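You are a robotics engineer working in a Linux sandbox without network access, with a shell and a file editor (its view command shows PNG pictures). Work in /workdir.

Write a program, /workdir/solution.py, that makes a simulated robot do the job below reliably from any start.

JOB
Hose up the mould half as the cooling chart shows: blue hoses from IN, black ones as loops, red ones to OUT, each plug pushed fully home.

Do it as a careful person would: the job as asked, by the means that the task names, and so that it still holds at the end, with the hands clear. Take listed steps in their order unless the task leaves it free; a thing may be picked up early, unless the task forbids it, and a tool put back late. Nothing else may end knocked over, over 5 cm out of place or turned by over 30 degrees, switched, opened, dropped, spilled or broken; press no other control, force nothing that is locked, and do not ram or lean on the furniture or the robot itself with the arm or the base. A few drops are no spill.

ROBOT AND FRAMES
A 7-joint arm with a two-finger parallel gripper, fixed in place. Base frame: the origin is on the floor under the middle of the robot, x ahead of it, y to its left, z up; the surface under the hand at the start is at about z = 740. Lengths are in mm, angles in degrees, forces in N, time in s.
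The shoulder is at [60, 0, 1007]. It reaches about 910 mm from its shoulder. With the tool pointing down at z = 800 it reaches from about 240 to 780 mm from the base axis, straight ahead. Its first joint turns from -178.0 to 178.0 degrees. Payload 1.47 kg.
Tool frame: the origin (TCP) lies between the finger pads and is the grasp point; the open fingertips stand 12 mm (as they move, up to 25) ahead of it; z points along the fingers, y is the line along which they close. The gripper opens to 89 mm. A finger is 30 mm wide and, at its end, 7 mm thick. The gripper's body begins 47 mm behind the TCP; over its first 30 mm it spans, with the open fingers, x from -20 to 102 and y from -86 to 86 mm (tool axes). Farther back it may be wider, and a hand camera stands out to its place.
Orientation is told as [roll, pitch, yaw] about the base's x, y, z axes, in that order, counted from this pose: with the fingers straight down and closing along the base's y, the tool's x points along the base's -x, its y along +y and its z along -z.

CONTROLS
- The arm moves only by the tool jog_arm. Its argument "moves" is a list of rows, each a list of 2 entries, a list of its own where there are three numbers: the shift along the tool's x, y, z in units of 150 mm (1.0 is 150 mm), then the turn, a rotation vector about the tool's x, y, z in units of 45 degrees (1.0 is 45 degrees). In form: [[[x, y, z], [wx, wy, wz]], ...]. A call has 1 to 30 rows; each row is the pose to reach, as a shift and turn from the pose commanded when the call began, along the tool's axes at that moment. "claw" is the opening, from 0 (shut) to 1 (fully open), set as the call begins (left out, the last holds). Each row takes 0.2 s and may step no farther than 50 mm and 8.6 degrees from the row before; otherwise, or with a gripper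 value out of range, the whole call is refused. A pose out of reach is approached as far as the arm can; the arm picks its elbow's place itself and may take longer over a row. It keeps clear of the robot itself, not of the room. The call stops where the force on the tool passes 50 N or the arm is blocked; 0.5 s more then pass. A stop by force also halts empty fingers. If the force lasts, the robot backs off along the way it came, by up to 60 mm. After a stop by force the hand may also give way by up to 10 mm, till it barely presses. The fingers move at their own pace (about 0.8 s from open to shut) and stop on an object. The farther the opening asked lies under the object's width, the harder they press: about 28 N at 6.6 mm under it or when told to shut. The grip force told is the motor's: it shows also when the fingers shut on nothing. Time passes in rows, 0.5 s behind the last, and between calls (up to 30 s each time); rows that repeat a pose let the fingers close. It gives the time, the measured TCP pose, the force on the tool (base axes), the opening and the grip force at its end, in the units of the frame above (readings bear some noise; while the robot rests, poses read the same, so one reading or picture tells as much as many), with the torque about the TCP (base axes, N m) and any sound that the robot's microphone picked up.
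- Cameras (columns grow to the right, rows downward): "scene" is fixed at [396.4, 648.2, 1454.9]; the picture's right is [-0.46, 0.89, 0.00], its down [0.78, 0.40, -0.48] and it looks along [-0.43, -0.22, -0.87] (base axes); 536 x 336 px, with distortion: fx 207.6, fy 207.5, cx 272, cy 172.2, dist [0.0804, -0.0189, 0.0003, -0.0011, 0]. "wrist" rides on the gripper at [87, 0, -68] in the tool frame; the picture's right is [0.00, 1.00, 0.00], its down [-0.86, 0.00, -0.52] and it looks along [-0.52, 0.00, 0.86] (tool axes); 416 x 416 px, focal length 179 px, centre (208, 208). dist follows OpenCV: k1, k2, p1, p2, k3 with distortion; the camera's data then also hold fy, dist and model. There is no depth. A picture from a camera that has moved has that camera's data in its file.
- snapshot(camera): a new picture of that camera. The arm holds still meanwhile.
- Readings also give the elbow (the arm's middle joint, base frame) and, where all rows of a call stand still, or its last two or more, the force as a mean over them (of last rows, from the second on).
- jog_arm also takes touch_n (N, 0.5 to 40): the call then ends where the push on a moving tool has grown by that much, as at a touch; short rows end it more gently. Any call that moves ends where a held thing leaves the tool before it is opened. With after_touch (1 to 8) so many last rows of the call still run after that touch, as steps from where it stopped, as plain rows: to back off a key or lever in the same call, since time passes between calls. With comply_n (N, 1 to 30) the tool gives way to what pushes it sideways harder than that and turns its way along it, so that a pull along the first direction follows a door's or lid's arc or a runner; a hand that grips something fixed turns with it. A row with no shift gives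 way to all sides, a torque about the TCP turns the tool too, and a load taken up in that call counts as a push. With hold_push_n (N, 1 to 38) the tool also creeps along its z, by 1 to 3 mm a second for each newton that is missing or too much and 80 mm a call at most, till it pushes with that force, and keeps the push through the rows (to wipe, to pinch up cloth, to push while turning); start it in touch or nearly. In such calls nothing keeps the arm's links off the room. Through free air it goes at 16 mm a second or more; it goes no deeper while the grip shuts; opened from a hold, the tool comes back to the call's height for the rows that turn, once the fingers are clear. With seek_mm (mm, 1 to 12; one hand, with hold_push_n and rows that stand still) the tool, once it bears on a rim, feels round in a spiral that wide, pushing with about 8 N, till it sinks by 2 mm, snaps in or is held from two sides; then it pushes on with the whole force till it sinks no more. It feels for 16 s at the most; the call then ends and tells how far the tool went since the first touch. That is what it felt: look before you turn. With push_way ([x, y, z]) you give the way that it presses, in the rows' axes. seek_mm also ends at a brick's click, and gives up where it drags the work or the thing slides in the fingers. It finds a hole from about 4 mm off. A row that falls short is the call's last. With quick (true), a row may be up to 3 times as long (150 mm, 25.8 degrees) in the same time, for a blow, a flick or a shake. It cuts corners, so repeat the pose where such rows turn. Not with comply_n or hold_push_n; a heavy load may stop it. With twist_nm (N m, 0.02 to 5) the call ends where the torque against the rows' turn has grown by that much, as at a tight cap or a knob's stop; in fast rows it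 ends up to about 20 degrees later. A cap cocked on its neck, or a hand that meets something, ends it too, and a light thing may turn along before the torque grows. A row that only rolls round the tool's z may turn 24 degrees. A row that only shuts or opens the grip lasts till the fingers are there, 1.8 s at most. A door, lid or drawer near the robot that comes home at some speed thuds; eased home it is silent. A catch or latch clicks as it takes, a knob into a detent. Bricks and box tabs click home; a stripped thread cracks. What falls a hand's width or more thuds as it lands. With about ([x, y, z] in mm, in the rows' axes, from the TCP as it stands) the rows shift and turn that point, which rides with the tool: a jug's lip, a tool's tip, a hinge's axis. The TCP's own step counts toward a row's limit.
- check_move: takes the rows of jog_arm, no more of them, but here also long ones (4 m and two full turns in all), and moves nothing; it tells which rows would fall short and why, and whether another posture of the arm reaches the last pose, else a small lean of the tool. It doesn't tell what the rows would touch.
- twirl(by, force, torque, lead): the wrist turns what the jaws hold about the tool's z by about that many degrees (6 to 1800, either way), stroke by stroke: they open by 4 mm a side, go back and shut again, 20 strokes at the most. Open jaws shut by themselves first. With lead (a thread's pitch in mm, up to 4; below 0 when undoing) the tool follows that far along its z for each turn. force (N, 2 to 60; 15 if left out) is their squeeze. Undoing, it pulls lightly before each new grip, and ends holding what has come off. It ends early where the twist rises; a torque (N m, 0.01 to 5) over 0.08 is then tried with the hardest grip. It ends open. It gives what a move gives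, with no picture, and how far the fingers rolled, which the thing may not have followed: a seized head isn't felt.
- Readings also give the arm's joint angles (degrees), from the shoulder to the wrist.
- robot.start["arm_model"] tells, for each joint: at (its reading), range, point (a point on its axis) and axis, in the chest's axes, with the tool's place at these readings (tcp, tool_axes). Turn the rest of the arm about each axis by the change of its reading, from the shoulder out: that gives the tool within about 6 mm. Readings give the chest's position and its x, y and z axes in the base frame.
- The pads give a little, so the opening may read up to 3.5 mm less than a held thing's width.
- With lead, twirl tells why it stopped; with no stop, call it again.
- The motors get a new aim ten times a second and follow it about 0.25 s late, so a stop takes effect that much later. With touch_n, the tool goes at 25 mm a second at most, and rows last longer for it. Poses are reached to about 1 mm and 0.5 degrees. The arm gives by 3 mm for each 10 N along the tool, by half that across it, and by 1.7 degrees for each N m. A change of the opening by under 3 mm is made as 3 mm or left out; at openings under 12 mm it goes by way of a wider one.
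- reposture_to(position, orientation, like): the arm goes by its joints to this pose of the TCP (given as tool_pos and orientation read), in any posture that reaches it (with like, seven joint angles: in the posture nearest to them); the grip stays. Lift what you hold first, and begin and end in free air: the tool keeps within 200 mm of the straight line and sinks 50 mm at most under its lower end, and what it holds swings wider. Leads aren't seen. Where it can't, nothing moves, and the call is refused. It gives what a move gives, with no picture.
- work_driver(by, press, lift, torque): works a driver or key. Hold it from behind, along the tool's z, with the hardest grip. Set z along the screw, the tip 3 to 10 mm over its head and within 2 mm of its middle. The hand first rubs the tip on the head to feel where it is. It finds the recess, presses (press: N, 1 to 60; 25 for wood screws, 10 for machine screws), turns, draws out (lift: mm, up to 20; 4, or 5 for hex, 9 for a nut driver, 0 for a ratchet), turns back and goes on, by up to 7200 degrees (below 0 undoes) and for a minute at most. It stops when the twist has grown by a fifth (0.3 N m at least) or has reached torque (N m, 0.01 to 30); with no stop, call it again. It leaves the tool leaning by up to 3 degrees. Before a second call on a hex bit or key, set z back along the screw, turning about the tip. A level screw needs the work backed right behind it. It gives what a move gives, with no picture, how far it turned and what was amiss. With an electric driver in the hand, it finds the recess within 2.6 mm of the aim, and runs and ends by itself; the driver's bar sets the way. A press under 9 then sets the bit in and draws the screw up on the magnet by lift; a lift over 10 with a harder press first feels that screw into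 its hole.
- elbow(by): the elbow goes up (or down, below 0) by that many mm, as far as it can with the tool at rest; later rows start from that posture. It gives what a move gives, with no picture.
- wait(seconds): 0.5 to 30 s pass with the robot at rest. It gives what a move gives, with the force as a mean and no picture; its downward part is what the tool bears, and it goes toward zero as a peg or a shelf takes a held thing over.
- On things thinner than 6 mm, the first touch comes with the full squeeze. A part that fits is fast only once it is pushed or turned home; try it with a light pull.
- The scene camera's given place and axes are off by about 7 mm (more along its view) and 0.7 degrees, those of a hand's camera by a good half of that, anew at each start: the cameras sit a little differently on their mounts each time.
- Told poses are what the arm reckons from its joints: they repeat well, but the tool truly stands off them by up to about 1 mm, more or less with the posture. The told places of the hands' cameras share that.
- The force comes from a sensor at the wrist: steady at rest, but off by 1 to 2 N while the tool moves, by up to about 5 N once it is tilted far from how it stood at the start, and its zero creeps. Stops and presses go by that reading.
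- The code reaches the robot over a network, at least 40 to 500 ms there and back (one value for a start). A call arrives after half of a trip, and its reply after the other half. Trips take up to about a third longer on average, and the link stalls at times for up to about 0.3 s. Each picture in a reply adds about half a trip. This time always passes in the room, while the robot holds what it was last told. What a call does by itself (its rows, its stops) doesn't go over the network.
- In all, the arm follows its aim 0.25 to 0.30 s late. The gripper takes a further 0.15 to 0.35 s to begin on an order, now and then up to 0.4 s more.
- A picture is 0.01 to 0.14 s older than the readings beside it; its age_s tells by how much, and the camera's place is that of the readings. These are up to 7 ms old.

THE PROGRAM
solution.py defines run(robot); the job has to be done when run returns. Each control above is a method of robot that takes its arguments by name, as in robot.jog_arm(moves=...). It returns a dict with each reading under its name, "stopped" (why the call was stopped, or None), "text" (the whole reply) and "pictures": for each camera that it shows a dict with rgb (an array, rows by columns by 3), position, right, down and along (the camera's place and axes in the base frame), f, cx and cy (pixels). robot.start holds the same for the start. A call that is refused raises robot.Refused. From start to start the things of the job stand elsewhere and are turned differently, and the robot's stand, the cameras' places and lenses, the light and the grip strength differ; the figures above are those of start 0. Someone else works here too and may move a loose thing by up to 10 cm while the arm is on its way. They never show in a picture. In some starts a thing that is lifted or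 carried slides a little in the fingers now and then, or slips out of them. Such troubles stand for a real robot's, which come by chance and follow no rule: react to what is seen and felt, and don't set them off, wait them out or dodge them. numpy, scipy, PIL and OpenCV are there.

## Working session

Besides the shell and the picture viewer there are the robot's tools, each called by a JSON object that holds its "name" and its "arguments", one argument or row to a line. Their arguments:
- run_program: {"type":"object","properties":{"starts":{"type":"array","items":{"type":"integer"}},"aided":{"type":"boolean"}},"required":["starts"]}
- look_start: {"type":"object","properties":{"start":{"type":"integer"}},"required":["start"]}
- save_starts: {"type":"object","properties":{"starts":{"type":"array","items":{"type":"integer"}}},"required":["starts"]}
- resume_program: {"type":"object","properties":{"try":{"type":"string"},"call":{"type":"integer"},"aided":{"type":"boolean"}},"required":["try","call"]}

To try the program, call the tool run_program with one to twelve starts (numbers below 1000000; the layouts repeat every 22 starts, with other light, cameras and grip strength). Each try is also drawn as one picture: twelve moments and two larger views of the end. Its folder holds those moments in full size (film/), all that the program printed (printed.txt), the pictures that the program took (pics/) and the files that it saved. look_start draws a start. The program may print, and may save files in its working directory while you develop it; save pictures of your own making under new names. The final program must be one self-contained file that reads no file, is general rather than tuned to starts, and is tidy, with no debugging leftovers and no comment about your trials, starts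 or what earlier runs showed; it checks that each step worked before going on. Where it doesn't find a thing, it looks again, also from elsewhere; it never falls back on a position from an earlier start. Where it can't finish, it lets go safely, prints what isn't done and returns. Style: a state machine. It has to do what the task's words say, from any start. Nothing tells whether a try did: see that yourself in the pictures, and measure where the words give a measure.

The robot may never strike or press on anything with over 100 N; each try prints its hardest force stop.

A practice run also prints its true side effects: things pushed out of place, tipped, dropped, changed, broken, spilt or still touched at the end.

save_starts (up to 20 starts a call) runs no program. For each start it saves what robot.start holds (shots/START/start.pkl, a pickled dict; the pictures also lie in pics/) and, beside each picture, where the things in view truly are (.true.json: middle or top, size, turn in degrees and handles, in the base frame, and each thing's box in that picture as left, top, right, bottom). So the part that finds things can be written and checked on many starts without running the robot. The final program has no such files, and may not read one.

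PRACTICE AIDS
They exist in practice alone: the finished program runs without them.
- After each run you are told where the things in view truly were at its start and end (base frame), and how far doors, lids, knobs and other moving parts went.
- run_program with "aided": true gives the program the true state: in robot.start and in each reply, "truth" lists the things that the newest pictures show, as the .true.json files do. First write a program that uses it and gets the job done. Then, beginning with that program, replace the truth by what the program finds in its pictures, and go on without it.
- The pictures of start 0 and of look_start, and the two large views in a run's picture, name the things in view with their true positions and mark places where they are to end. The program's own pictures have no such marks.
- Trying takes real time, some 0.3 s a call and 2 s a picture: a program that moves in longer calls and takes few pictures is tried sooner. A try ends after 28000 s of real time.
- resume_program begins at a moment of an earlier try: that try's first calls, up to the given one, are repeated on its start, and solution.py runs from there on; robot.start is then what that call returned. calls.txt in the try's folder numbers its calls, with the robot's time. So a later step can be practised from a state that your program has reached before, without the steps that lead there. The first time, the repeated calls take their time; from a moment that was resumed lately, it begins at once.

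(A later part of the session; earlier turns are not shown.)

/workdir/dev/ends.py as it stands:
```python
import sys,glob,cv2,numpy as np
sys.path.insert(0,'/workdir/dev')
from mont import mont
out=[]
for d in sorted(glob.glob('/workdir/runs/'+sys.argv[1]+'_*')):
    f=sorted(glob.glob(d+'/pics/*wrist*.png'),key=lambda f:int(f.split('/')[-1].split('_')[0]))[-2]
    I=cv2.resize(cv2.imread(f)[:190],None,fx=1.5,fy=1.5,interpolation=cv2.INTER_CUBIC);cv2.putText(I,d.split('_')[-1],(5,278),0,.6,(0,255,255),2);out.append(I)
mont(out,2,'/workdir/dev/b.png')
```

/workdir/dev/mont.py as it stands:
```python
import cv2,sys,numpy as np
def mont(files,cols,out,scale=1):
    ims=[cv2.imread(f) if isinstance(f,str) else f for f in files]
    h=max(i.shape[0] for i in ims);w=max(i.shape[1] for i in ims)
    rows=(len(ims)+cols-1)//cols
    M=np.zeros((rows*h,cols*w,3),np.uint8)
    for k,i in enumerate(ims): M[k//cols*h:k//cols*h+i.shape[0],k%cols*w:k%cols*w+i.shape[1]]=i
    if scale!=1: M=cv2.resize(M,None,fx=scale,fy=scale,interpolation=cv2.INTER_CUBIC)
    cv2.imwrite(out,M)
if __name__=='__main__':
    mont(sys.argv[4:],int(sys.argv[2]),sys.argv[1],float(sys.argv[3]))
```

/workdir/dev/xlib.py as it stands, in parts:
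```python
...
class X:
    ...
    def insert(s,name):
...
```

{"name": "run_program", "arguments": {
  "starts": [14425,15240,16055,16870,17685,18500,19315]
}}

```text
start 14425: the program ran to its end; ended at 1551 s after 909 calls; force stops 0; side effects: none; picture: runs/031_start14425/film.png
truly, at the start (base frame, mm): blue hose middle [245.0, 582.0, 744.0]; blue hose plug middle [115.0, 707.0, 748.0], turned 44.0 degrees; blue hose plug middle [376.0, 458.0, 748.0], turned -118.0 degrees; blue hose middle [191.0, 480.0, 744.0]; blue hose plug middle [56.0, 597.0, 748.0], turned -119.0 degrees; blue hose plug middle [313.0, 348.0, 748.0], turned 12.0 degrees; black hose middle [165.0, 456.0, 747.0]; black hose plug middle [32.0, 521.0, 748.0], turned -121.0 degrees; black hose plug middle [310.0, 432.0, 748.0], turned 79.0 degrees; black hose middle [400.0, 203.0, 744.0]; black hose plug middle [304.0, 318.0, 748.0], turned 38.0 degrees; black hose plug middle [495.0, 88.0, 748.0], turned -135.0 degrees; red hose middle [635.0, 134.0, 744.0]; red hose plug middle [538.0, 285.0, 748.0], turned -147.0 degrees; red hose plug middle [731.0, -18.0, 748.0], turned 33.0 degrees; red hose middle [597.0, 214.0, 747.0]
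truly, at the end (base frame, mm): blue hose middle [241.0, 500.0, 775.0]; blue hose plug middle [253.0, 616.0, 788.0], turned -148.0 degrees; blue hose plug middle [355.0, 515.0, 788.0], turned -47.0 degrees; blue hose middle [300.0, 456.0, 779.0]; blue hose plug middle [283.0, 587.0, 788.0], turned -45.0 degrees; blue hose plug middle [414.0, 455.0, 788.0], turned -118.0 degrees; black hose middle [437.0, 324.0, 779.0]; black hose plug middle [444.0, 425.0, 788.0], turned -21.0 degrees; black hose plug middle [533.0, 336.0, 788.0], turned -48.0 degrees; black hose middle [378.0, 384.0, 780.0]; black hose plug middle [474.0, 396.0, 788.0], turned 133.0 degrees; black hose plug middle [384.0, 485.0, 788.0], turned -115.0 degrees; red hose middle [511.0, 238.0, 778.0]; red hose plug middle [635.0, 235.0, 788.0], turned 134.0 degrees; red hose plug middle [503.0, 366.0, 788.0], turned 142.0 degrees; red hose middle [552.0, 188.0, 780.0]
The chart shows: blue hose from IN A to 1; blue hose from IN B to 3; black hose from 2 to 5; black hose from 4 to 7; red hose from 6 to OUT A; red hose from 8 to OUT B
drag: the fingers came down on something
drag: the fingers came down on something
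All hoses are plugged in.

start 15240: the program ran to its end; ended at 1246 s after 735 calls; force stops 0; side effects: none; picture: runs/031_start15240/film.png
truly, at the start (base frame, mm): blue hose middle [282.0, 413.0, 744.0]; blue hose plug middle [165.0, 550.0, 748.0], turned 38.0 degrees; blue hose plug middle [399.0, 276.0, 748.0], turned -124.0 degrees; blue hose middle [202.0, 470.0, 744.0]; blue hose plug middle [85.0, 606.0, 748.0], turned 38.0 degrees; blue hose plug middle [320.0, 334.0, 748.0], turned -124.0 degrees; black hose middle [208.0, 403.0, 744.0]; black hose plug middle [109.0, 515.0, 748.0], turned 39.0 degrees; black hose plug middle [307.0, 290.0, 748.0], turned -134.0 degrees; black hose middle [497.0, 93.0, 744.0]; black hose plug middle [390.0, 198.0, 748.0], turned 44.0 degrees; black hose plug middle [604.0, -12.0, 748.0], turned -129.0 degrees; red hose middle [527.0, 244.0, 745.0]; red hose plug middle [430.0, 395.0, 748.0], turned -146.0 degrees; red hose plug middle [641.0, 105.0, 748.0], turned 44.0 degrees; red hose middle [604.0, 128.0, 748.0]
truly, at the end (base frame, mm): blue hose middle [277.0, 464.0, 774.0]; blue hose plug middle [390.0, 479.0, 788.0], turned 133.0 degrees; blue hose plug middle [288.0, 581.0, 788.0], turned -51.0 degrees; blue hose middle [325.0, 424.0, 777.0]; blue hose plug middle [449.0, 420.0, 788.0], turned 133.0 degrees; blue hose plug middle [318.0, 551.0, 788.0], turned -105.0 degrees; black hose middle [413.0, 348.0, 779.0]; black hose plug middle [509.0, 360.0, 788.0], turned 133.0 degrees; black hose plug middle [420.0, 450.0, 788.0], turned 143.0 degrees; black hose middle [472.0, 289.0, 779.0]; black hose plug middle [479.0, 390.0, 788.0], turned -16.0 degrees; black hose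 plug middle [568.0, 301.0, 788.0], turned -46.0 degrees; red hose middle [587.0, 153.0, 780.0]; red hose plug middle [598.0, 271.0, 788.0], turned 134.0 degrees; red hose plug middle [699.0, 169.0, 787.0], turned 142.0 degrees; red hose middle [545.0, 204.0, 780.0]
The chart shows: blue hose from IN A to 1; blue hose from IN B to 3; black hose from 2 to 5; black hose from 4 to 7; red hose from 6 to OUT A; red hose from 8 to OUT B
All hoses are plugged in.

start 16055: the program ran to its end; ended at 1229 s after 718 calls; force stops 0; side effects: none; picture: runs/031_start16055/film.png
truly, at the start (base frame, mm): blue hose middle [324.0, 435.0, 745.0]; blue hose plug middle [213.0, 577.0, 748.0], turned -140.0 degrees; blue hose plug middle [438.0, 296.0, 748.0], turned 38.0 degrees; blue hose middle [190.0, 439.0, 745.0]; blue hose plug middle [41.0, 535.0, 748.0], turned 64.0 degrees; blue hose plug middle [313.0, 310.0, 748.0], turned -142.0 degrees; black hose middle [186.0, 323.0, 744.0]; black hose plug middle [69.0, 416.0, 748.0], turned 49.0 degrees; black hose plug middle [302.0, 229.0, 748.0], turned -124.0 degrees; black hose middle [499.0, 33.0, 744.0]; black hose plug middle [395.0, 141.0, 748.0], turned 42.0 degrees; black hose plug middle [602.0, -76.0, 748.0], turned -131.0 degrees; red hose middle [663.0, 23.0, 744.0]; red hose plug middle [507.0, 113.0, 748.0], turned 57.0 degrees; red hose plug middle [818.0, -66.0, 748.0], turned 56.0 degrees; red hose middle [618.0, 101.0, 744.0]
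truly, at the end (base frame, mm): blue hose middle [325.0, 353.0, 776.0]; blue hose plug middle [449.0, 349.0, 788.0], turned 134.0 degrees; blue hose plug middle [318.0, 481.0, 788.0], turned 136.0 degrees; blue hose middle [278.0, 393.0, 774.0]; blue hose plug middle [288.0, 510.0, 788.0], turned -44.0 degrees; blue hose plug middle [390.0, 408.0, 788.0], turned -46.0 degrees; black hose middle [474.0, 217.0, 780.0]; black hose plug middle [479.0, 319.0, 788.0], turned -44.0 degrees; black hose plug middle [568.0, 230.0, 788.0], turned -72.0 degrees; black hose middle [413.0, 278.0, 779.0]; black hose plug middle [420.0, 379.0, 788.0], turned -5.0 degrees; black hose plug middle [509.0, 290.0, 788.0], turned -46.0 degrees; red hose middle [545.0, 132.0, 778.0]; red hose plug middle [539.0, 260.0, 788.0], turned -41.0 degrees; red hose plug middle [670.0, 129.0, 788.0], turned -47.0 degrees; red hose middle [588.0, 82.0, 778.0]
The chart shows: blue hose from IN A to 1; blue hose from IN B to 3; black hose from 2 to 5; black hose from 4 to 7; red hose from 6 to OUT A; red hose from 8 to OUT B
All hoses are plugged in.

start 16870: the program ran to its end; ended at 1599 s after 786 calls; force stops 0; side effects: none; picture: runs/031_start16870/film.png
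truly, at the start (base frame, mm): blue hose middle [372.0, 388.0, 744.0]; blue hose plug middle [245.0, 516.0, 748.0], turned 42.0 degrees; blue hose plug middle [499.0, 261.0, 748.0], turned -119.0 degrees; blue hose middle [282.0, 301.0, 747.0]; blue hose plug middle [111.0, 345.0, 748.0], turned 79.0 degrees; blue hose plug middle [435.0, 210.0, 748.0], turned -128.0 degrees; black hose middle [202.0, 366.0, 744.0]; black hose plug middle [113.0, 487.0, 748.0], turned 37.0 degrees; black hose plug middle [292.0, 247.0, 748.0], turned -143.0 degrees; black hose middle [472.0, 81.0, 744.0]; black hose plug middle [373.0, 194.0, 748.0], turned 39.0 degrees; black hose plug middle [570.0, -32.0, 748.0], turned -134.0 degrees; red hose middle [715.0, -22.0, 744.0]; red hose plug middle [569.0, 83.0, 748.0], turned 52.0 degrees; red hose plug middle [861.0, -127.0, 748.0], turned 50.0 degrees; red hose middle [684.0, 31.0, 744.0]
truly, at the end (base frame, mm): blue hose middle [360.0, 317.0, 777.0]; blue hose plug middle [353.0, 445.0, 788.0], turned -42.0 degrees; blue hose plug middle [485.0, 314.0, 788.0], turned -46.0 degrees; blue hose middle [313.0, 357.0, 775.0]; blue hose plug middle [324.0, 475.0, 788.0], turned -44.0 degrees; blue hose plug middle [425.0, 373.0, 788.0], turned -46.0 degrees; black hose middle [507.0, 183.0, 780.0]; black hose plug middle [604.0, 195.0, 788.0], turned 134.0 degrees; black hose plug middle [515.0, 284.0, 788.0], turned -68.0 degrees; black hose middle [449.0, 242.0, 780.0]; black hose plug middle [455.0, 343.0, 788.0], turned -13.0 degrees; black hose plug middle [544.0, 254.0, 788.0], turned -47.0 degrees; red hose middle [582.0, 96.0, 780.0]; red hose plug middle [705.0, 93.0, 788.0], turned 100.0 degrees; red hose plug middle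 [574.0, 225.0, 788.0], turned 136.0 degrees; red hose middle [620.0, 50.0, 783.0]
The chart shows: blue hose from IN A to 1; blue hose from IN B to 3; black hose from 2 to 5; black hose from 4 to 7; red hose from 6 to OUT A; red hose from 8 to OUT B
All hoses are plugged in.

start 17685: the program ran to its end; ended at 1235 s after 805 calls; force stops 0; side effects: none; picture: runs/031_start17685/film.png
truly, at the start (base frame, mm): blue hose middle [267.0, 589.0, 744.0]; blue hose plug middle [158.0, 732.0, 748.0], turned 38.0 degrees; blue hose plug middle [376.0, 446.0, 748.0], turned -139.0 degrees; blue hose middle [225.0, 557.0, 744.0]; blue hose plug middle [116.0, 700.0, 748.0], turned 34.0 degrees; blue hose plug middle [333.0, 414.0, 748.0], turned -127.0 degrees; black hose middle [155.0, 464.0, 744.0]; black hose plug middle [41.0, 561.0, 748.0], turned 48.0 degrees; black hose plug middle [268.0, 366.0, 748.0], turned -126.0 degrees; black hose middle [356.0, 210.0, 744.0]; black hose plug middle [240.0, 305.0, 748.0], turned 49.0 degrees; black hose plug middle [471.0, 114.0, 748.0], turned -124.0 degrees; red hose middle [480.0, 157.0, 744.0]; red hose plug middle [343.0, 274.0, 748.0], turned 47.0 degrees; red hose plug middle [618.0, 41.0, 748.0], turned 45.0 degrees; red hose middle [544.0, 258.0, 744.0]
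truly, at the end (base frame, mm): blue hose middle [254.0, 494.0, 776.0]; blue hose plug middle [247.0, 622.0, 788.0], turned -40.0 degrees; blue hose plug middle [379.0, 491.0, 788.0], turned -47.0 degrees; blue hose middle [207.0, 535.0, 773.0]; blue hose plug middle [319.0, 550.0, 788.0], turned 132.0 degrees; blue hose plug middle [217.0, 652.0, 788.0], turned -63.0 degrees; black hose middle [403.0, 359.0, 780.0]; black hose plug middle [409.0, 461.0, 788.0], turned -44.0 degrees; black hose plug middle [498.0, 372.0, 788.0], turned 143.0 degrees; black hose middle [341.0, 420.0, 779.0]; black hose plug middle [349.0, 520.0, 788.0], turned -38.0 degrees; black hose plug middle [438.0, 431.0, 788.0], turned -45.0 degrees; red hose middle [474.0, 274.0, 778.0]; red hose plug middle [468.0, 401.0, 788.0], turned -42.0 degrees; red hose plug middle [599.0, 270.0, 788.0], turned -49.0 degrees; red hose middle [516.0, 225.0, 778.0]
The chart shows: blue hose from IN A to 1; blue hose from IN B to 3; black hose from 2 to 5; black hose from 4 to 7; red hose from 6 to OUT A; red hose from 8 to OUT B
All hoses are plugged in.

start 18500: the program ran to its end; ended at 1591 s after 811 calls; force stops 0; side effects: none; picture: runs/031_start18500/film.png
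truly, at the start (base frame, mm): blue hose middle [499.0, 90.0, 747.0]; blue hose plug middle [468.0, 265.0, 748.0], turned -147.0 degrees; blue hose plug middle [495.0, -89.0, 748.0], turned -9.0 degrees; blue hose middle [476.0, 122.0, 744.0]; blue hose plug middle [424.0, -50.0, 748.0], turned 168.0 degrees; black hose middle [401.0, 254.0, 744.0]; black hose plug middle [394.0, 105.0, 748.0], turned -177.0 degrees; black hose middle [319.0, -214.0, 750.0]; black hose plug middle [344.0, -66.0, 748.0], turned -14.0 degrees; black hose plug middle [299.0, -362.0, 748.0], turned 177.0 degrees; red hose middle [352.0, -220.0, 745.0]; red hose plug middle [291.0, -51.0, 748.0], turned 20.0 degrees; red hose plug middle [392.0, -395.0, 748.0], turned -169.0 degrees; red hose middle [455.0, -375.0, 744.0]; red hose plug middle [491.0, -198.0, 748.0], turned -14.0 degrees; red hose plug middle [420.0, -551.0, 748.0], turned -16.0 degrees
truly, at the end (base frame, mm): blue hose middle [425.0, 131.0, 773.0]; blue hose plug middle [515.0, 63.0, 788.0], turned 88.0 degrees; blue hose plug middle [515.0, 207.0, 788.0], turned 91.0 degrees; blue hose middle [429.0, 69.0, 776.0]; blue hose plug middle [515.0, 165.0, 788.0], turned -88.0 degrees; blue hose plug middle [515.0, -21.0, 788.0], turned -129.0 degrees; black hose middle [438.0, -129.0, 784.0]; black hose plug middle [515.0, -189.0, 788.0], turned 87.0 degrees; black hose plug middle [515.0, -63.0, 788.0], turned 89.0 degrees; black hose middle [439.0, -41.0, 782.0]; black hose plug middle [514.0, -105.0, 788.0], turned -90.0 degrees; black hose plug middle [515.0, 21.0, 788.0], turned -89.0 degrees; red hose middle [429.0, -241.0, 779.0]; red hose plug middle [514.0, -333.0, 788.0], turned 88.0 degrees; red hose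 plug middle [515.0, -147.0, 788.0], turned -89.0 degrees; red hose middle [424.0, -307.0, 778.0]
The chart shows: blue hose from IN A to 1; blue hose from IN B to 3; black hose from 2 to 5; black hose from 4 to 7; red hose from 6 to OUT A; red hose from 8 to OUT B
take: the fingers came down on something
All hoses are plugged in.

start 19315: the program ran to its end; ended at 1423 s after 759 calls; force stops 0; side effects: none; picture: runs/031_start19315/film.png
truly, at the start (base frame, mm): blue hose middle [227.0, 573.0, 744.0]; blue hose plug middle [134.0, 727.0, 748.0], turned 29.0 degrees; blue hose plug middle [321.0, 420.0, 748.0], turned -133.0 degrees; blue hose middle [221.0, 423.0, 744.0]; blue hose plug middle [103.0, 558.0, 748.0], turned 38.0 degrees; blue hose plug middle [340.0, 288.0, 748.0], turned -134.0 degrees; black hose middle [154.0, 476.0, 746.0]; black hose plug middle [37.0, 570.0, 748.0], turned 51.0 degrees; black hose plug middle [267.0, 378.0, 748.0], turned -116.0 degrees; black hose middle [398.0, 161.0, 744.0]; black hose plug middle [277.0, 249.0, 748.0], turned 52.0 degrees; black hose plug middle [519.0, 73.0, 748.0], turned -121.0 degrees; red hose middle [596.0, 113.0, 744.0]; red hose plug middle [434.0, 190.0, 748.0], turned 62.0 degrees; red hose plug middle [758.0, 36.0, 748.0], turned 60.0 degrees; red hose middle [652.0, 204.0, 744.0]
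truly, at the end (base frame, mm): blue hose middle [243.0, 499.0, 773.0]; blue hose plug middle [355.0, 515.0, 788.0], turned 132.0 degrees; blue hose plug middle [253.0, 616.0, 788.0], turned -70.0 degrees; blue hose middle [290.0, 459.0, 776.0]; blue hose plug middle [414.0, 455.0, 788.0], turned 132.0 degrees; blue hose plug middle [283.0, 587.0, 788.0], turned -71.0 degrees; black hose middle [432.0, 329.0, 782.0]; black hose plug middle [533.0, 336.0, 788.0], turned -49.0 degrees; black hose plug middle [444.0, 425.0, 787.0], turned -39.0 degrees; black hose middle [377.0, 384.0, 779.0]; black hose plug middle [474.0, 396.0, 788.0], turned 134.0 degrees; black hose plug middle [384.0, 485.0, 788.0], turned 145.0 degrees; red hose middle [509.0, 239.0, 784.0]; red hose plug middle [503.0, 366.0, 788.0], turned 135.0 degrees; red hose plug middle [635.0, 235.0, 788.0], turned 135.0 degrees; red hose middle [552.0, 188.0, 783.0]
The chart shows: blue hose from IN A to 1; blue hose from IN B to 3; black hose from 2 to 5; black hose from 4 to 7; red hose from 6 to OUT A; red hose from 8 to OUT B
All hoses are plugged in.
```

```bash
cd /workdir && python3 dev/ends.py 031 && ls runs/031_start14425 runs/031_start14425/film && ls runs/031_start14425/pics | sort -n | tail -12 && cat dev/t_home.py && cat runs/031_start14425/printed.txt | head -40
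```

```text
runs/031_start14425:
calls.txt
film
film.png
pics
printed.txt
solution.py

runs/031_start14425/film:
00_0s.png
01_35s.png
02_89s.png
03_147s.png
04_238s.png
05_350s.png
06_541s.png
07_748s.png
08_939s.png
09_1103s.png
10_1361s.png
11_1551s.png
958_wrist.json
958_wrist.png
960_wrist.json
960_wrist.png
962_wrist.json
962_wrist.png
964_wrist.json
964_wrist.png
966_wrist.json
966_wrist.png
968_wrist.json
968_wrist.png
import sys; sys.path.insert(0,'/workdir/dev')
from lib import *
for d in sorted(glob.glob('/workdir/runs/'+sys.argv[1]+'*')):
    rig,_=calib(d);R=load(d);last=R[-1]['step'];T={}
    for r in R:
        if r['step']==last:
            for t in r['truth'] or []:
                if 'plug' in t['name']:
                    p=rig.local(np.array(t['centre']));T[min(PORTS,key=lambda n:abs(PORTS[n]-p[1]))]=(t['name'][:3],round(p[0],1))
    print(d[-8:],' '.join(f"{n}:{T[n][0]}{T[n][1]}" if n in T else n+':?' for n in PORTS))
The chart shows: blue hose from IN A to 1; blue hose from IN B to 3; black hose from 2 to 5; black hose from 4 to 7; red hose from 6 to OUT A; red hose from 8 to OUT B
drag: the fingers came down on something
drag: the fingers came down on something
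All hoses are plugged in.
```

View /workdir/runs/031_start14425/film.png

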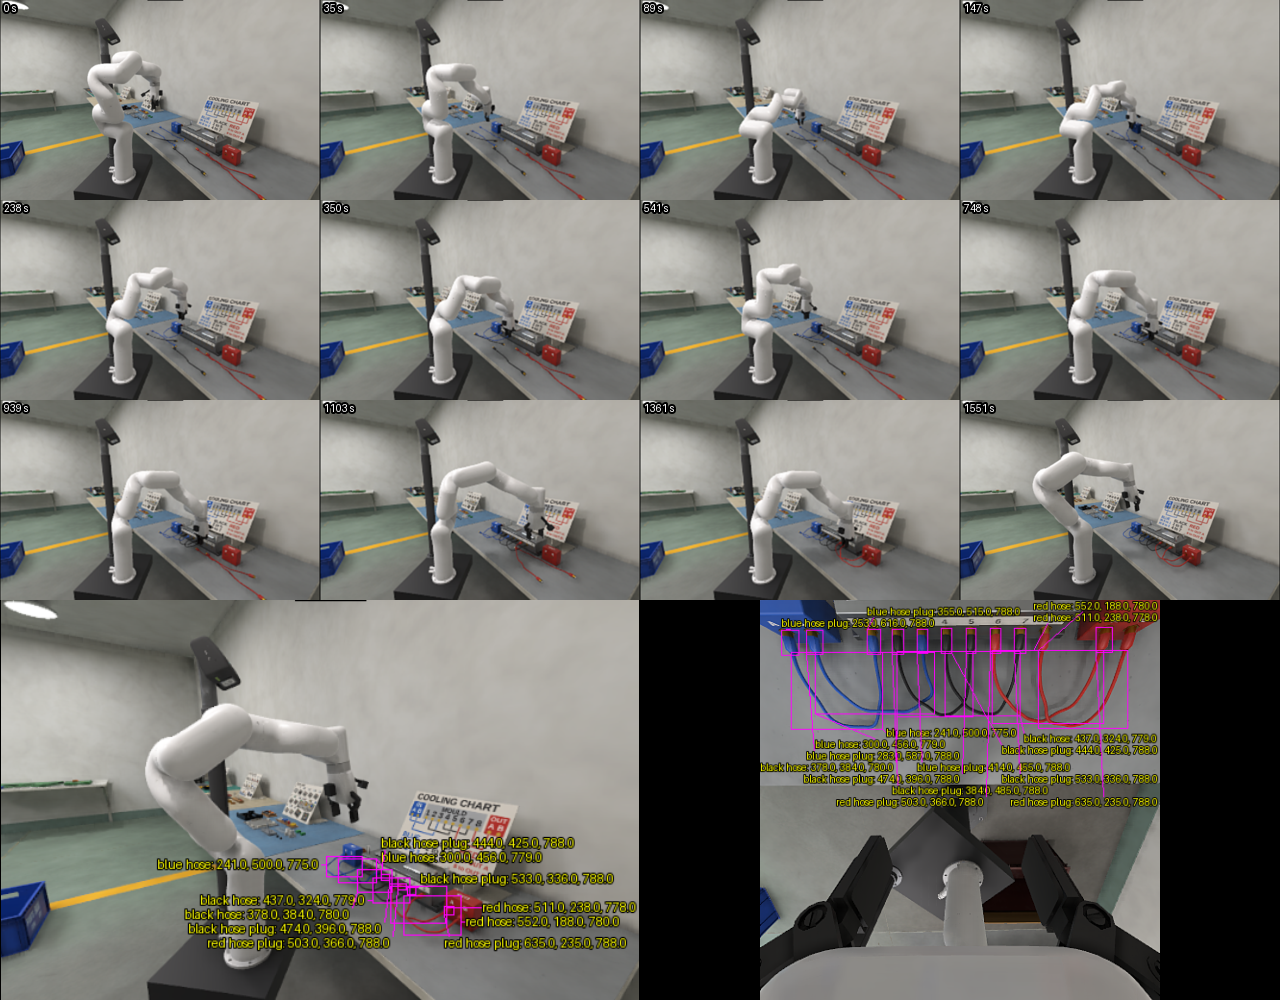

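```bash
cd /workdir && cat > dev/ends2.py <<'EOF'
import sys,glob,cv2,numpy as np
sys.path.insert(0,'/workdir/dev')
from mont import mont
out=[]
for d in sorted(glob.glob('/workdir/runs/029_*')+glob.glob('/workdir/runs/03[01]_*')):
    I=cv2.imread(d+'/film.png')[600:750,760:1160]
    I=cv2.resize(I,None,fx=1.1,fy=1.1,interpolation=cv2.INTER_CUBIC)
    cv2.putText(I,d.split('_')[-1],(150,160),0,.5,(255,255,255),1);out.append(I)
mont(out,3,'/workdir/dev/c.png')
d=sorted(glob.glob('/workdir/runs/031_*'))[0]
fs=sorted(glob.glob(d+'/pics/*wrist*.png'),key=lambda f:int(f.split('/')[-1].split('_')[0]))[-10:]
mont([cv2.imread(f)[:260] for f in fs],3,'/workdir/dev/a.png')
EOF
python3 dev/ends2.py
```

```text
(no output)
```

View /workdir/dev/c.png

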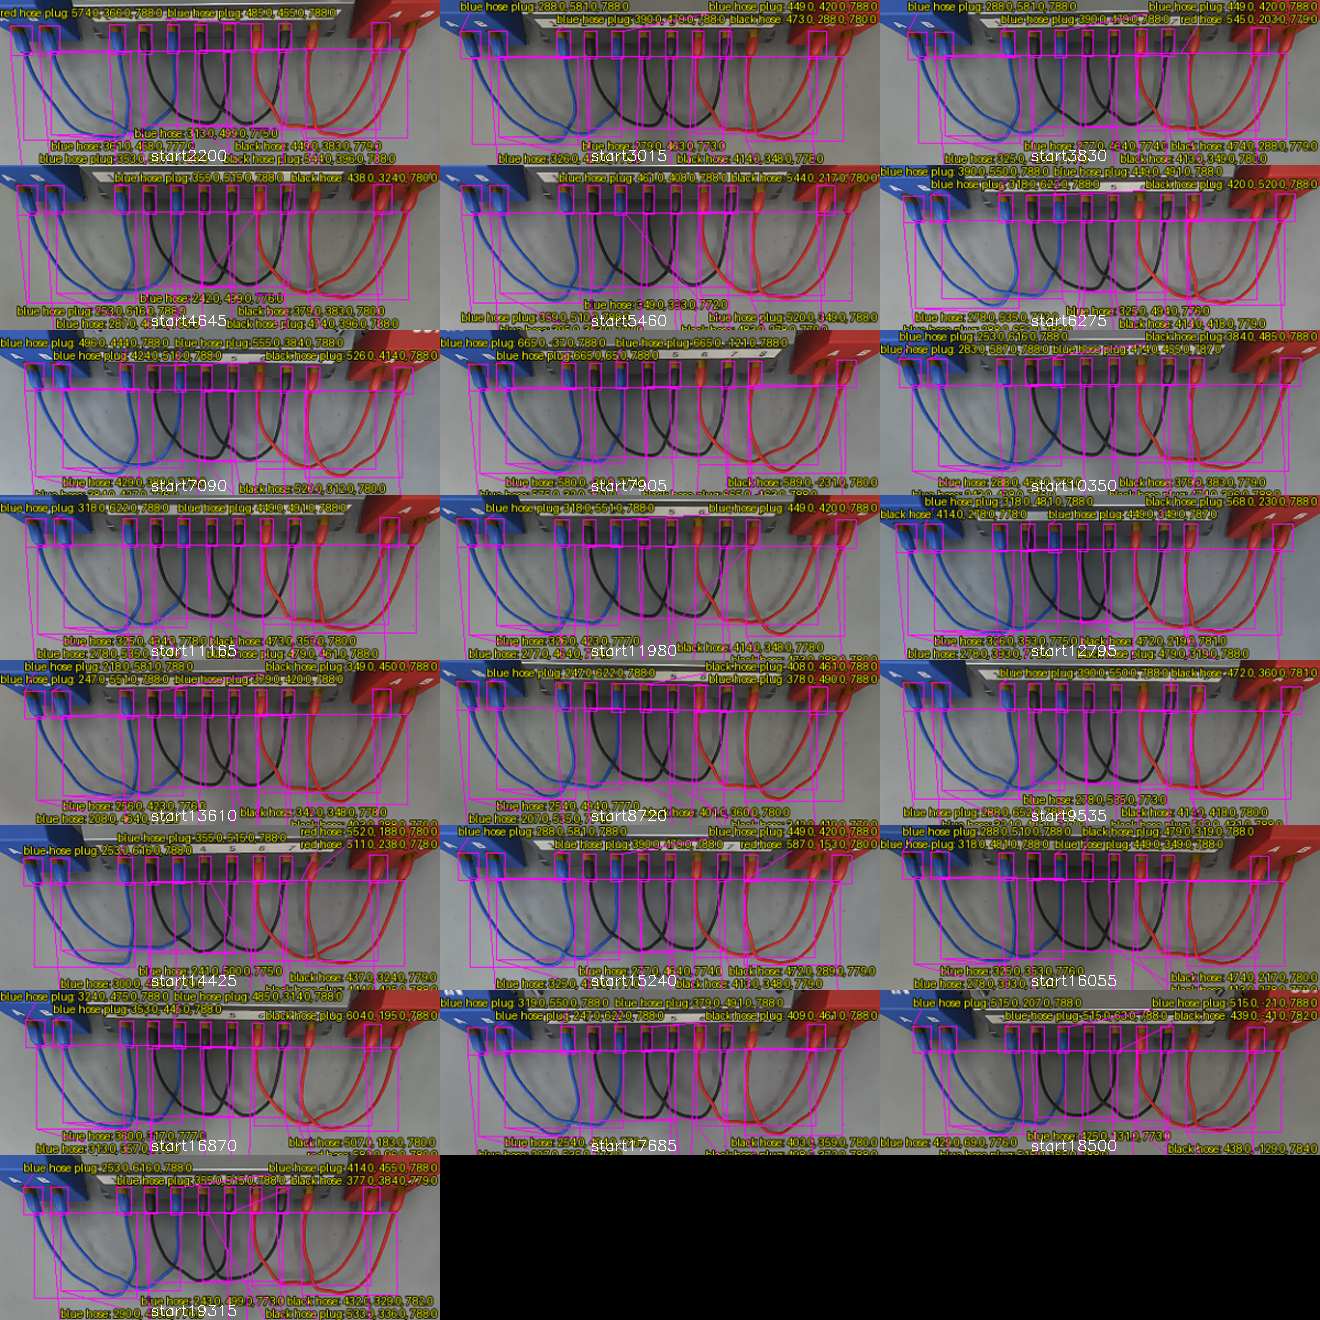

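View /workdir/dev/a.png

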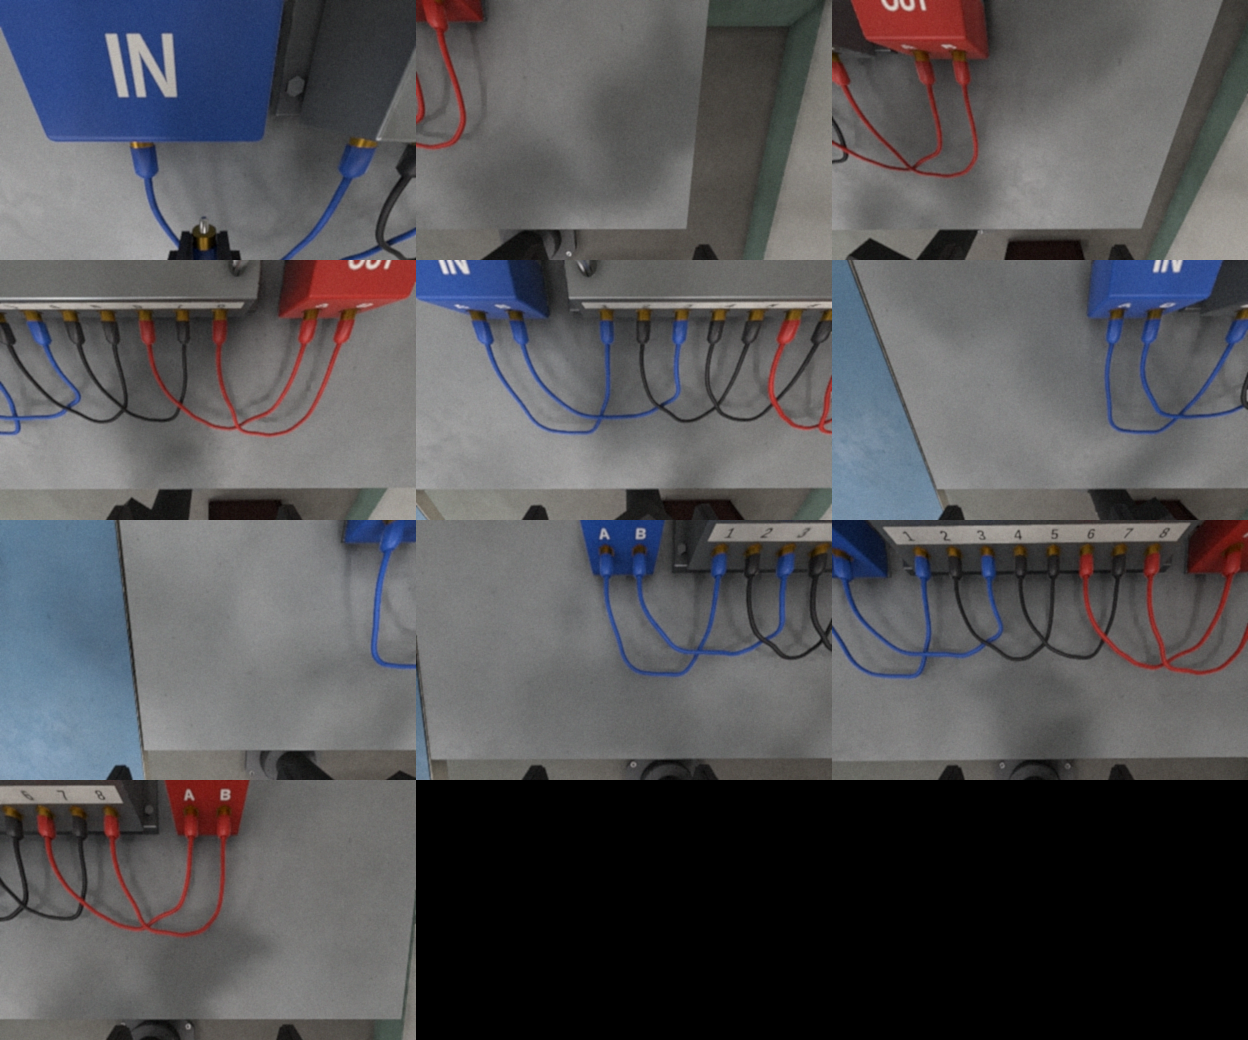

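```bash
cd /workdir && for d in runs/029_* runs/030_* runs/031_*; do cmp -s $d/solution.py solution.py && s=same || s=DIFF; echo "$d $s snaps=$(grep -c -i snap\\b $d/calls.txt) | $(grep -v '^The chart shows' $d/printed.txt | tr '\n' ';')"; done; head -5 runs/031_start14425/calls.txt; echo; grep -n -i -E "open\(|pickle|imwrite|truth|/workdir|start [0-9]|trial|debug|TODO" solution.py; python3 -m py_compile solution.py && echo compiled; sed -n 1,30p solution.py
```

```text
runs/029_start2200 same snaps=0 | All hoses are plugged in.;
runs/029_start3015 same snaps=0 | All hoses are plugged in.;
runs/029_start3830 same snaps=0 | All hoses are plugged in.;
runs/029_start4645 same snaps=0 | All hoses are plugged in.;
runs/029_start5460 same snaps=0 | All hoses are plugged in.;
runs/029_start6275 same snaps=0 | All hoses are plugged in.;
runs/029_start7090 same snaps=0 | All hoses are plugged in.;
runs/029_start7905 same snaps=0 | All hoses are plugged in.;
runs/030_start10350 same snaps=0 | All hoses are plugged in.;
runs/030_start11165 same snaps=0 | All hoses are plugged in.;
runs/030_start11980 same snaps=0 | All hoses are plugged in.;
runs/030_start12795 same snaps=0 | All hoses are plugged in.;
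runs/030_start13610 same snaps=0 | All hoses are plugged in.;
runs/030_start8720 same snaps=0 | All hoses are plugged in.;
runs/030_start9535 same snaps=0 | All hoses are plugged in.;
runs/031_start14425 same snaps=0 | drag: the fingers came down on something;drag: the fingers came down on something;All hoses are plugged in.;
runs/031_start15240 same snaps=0 | All hoses are plugged in.;
runs/031_start16055 same snaps=0 | All hoses are plugged in.;
runs/031_start16870 same snaps=0 | All hoses are plugged in.;
runs/031_start17685 same snaps=0 | All hoses are plugged in.;
runs/031_start18500 same snaps=0 | take: the fingers came down on something;All hoses are plugged in.;
runs/031_start19315 same snaps=0 | All hoses are plugged in.;
1 2.9 s reposture_to
2 3.0 s snapshot
3 5.5 s reposture_to
4 5.7 s snapshot
5 9.0 s reposture_to

compiled
"""Hose up a mould half as its cooling chart shows.

The job is a state machine (class Job):

    find_rig -> measure_rig -> read_chart -> survey -> choose, and from there
        a hose's first plug:   take -> lift -> lay -> plug_in -> let_go -> survey
        its second plug:       take -> loop -> plug_in -> let_go -> survey
        a hose hard to grip:   drag -> survey
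        nothing left to do:    finish
    A state whose check fails leads to recover, and from there to a new survey.

Lengths are in mm, angles in degrees, forces in N.  The mould and its two manifolds
are called the rig.  Rig coordinates are (into the port face, to the left, up), from
the middle of the row of ports.
"""
import contextlib
import copy
import functools
import itertools

import cv2
import numpy as np
from scipy import ndimage
from scipy.optimize import least_squares
from scipy.spatial.transform import Rotation

UP = np.array([0.0, 0.0, 1.0])
CIRCLE = np.array([(np.cos(a), np.sin(a)) for a in np.arange(12) * np.pi / 6])

# The arm.  Its stretch is the distance from the shoulder to the wrist.
```

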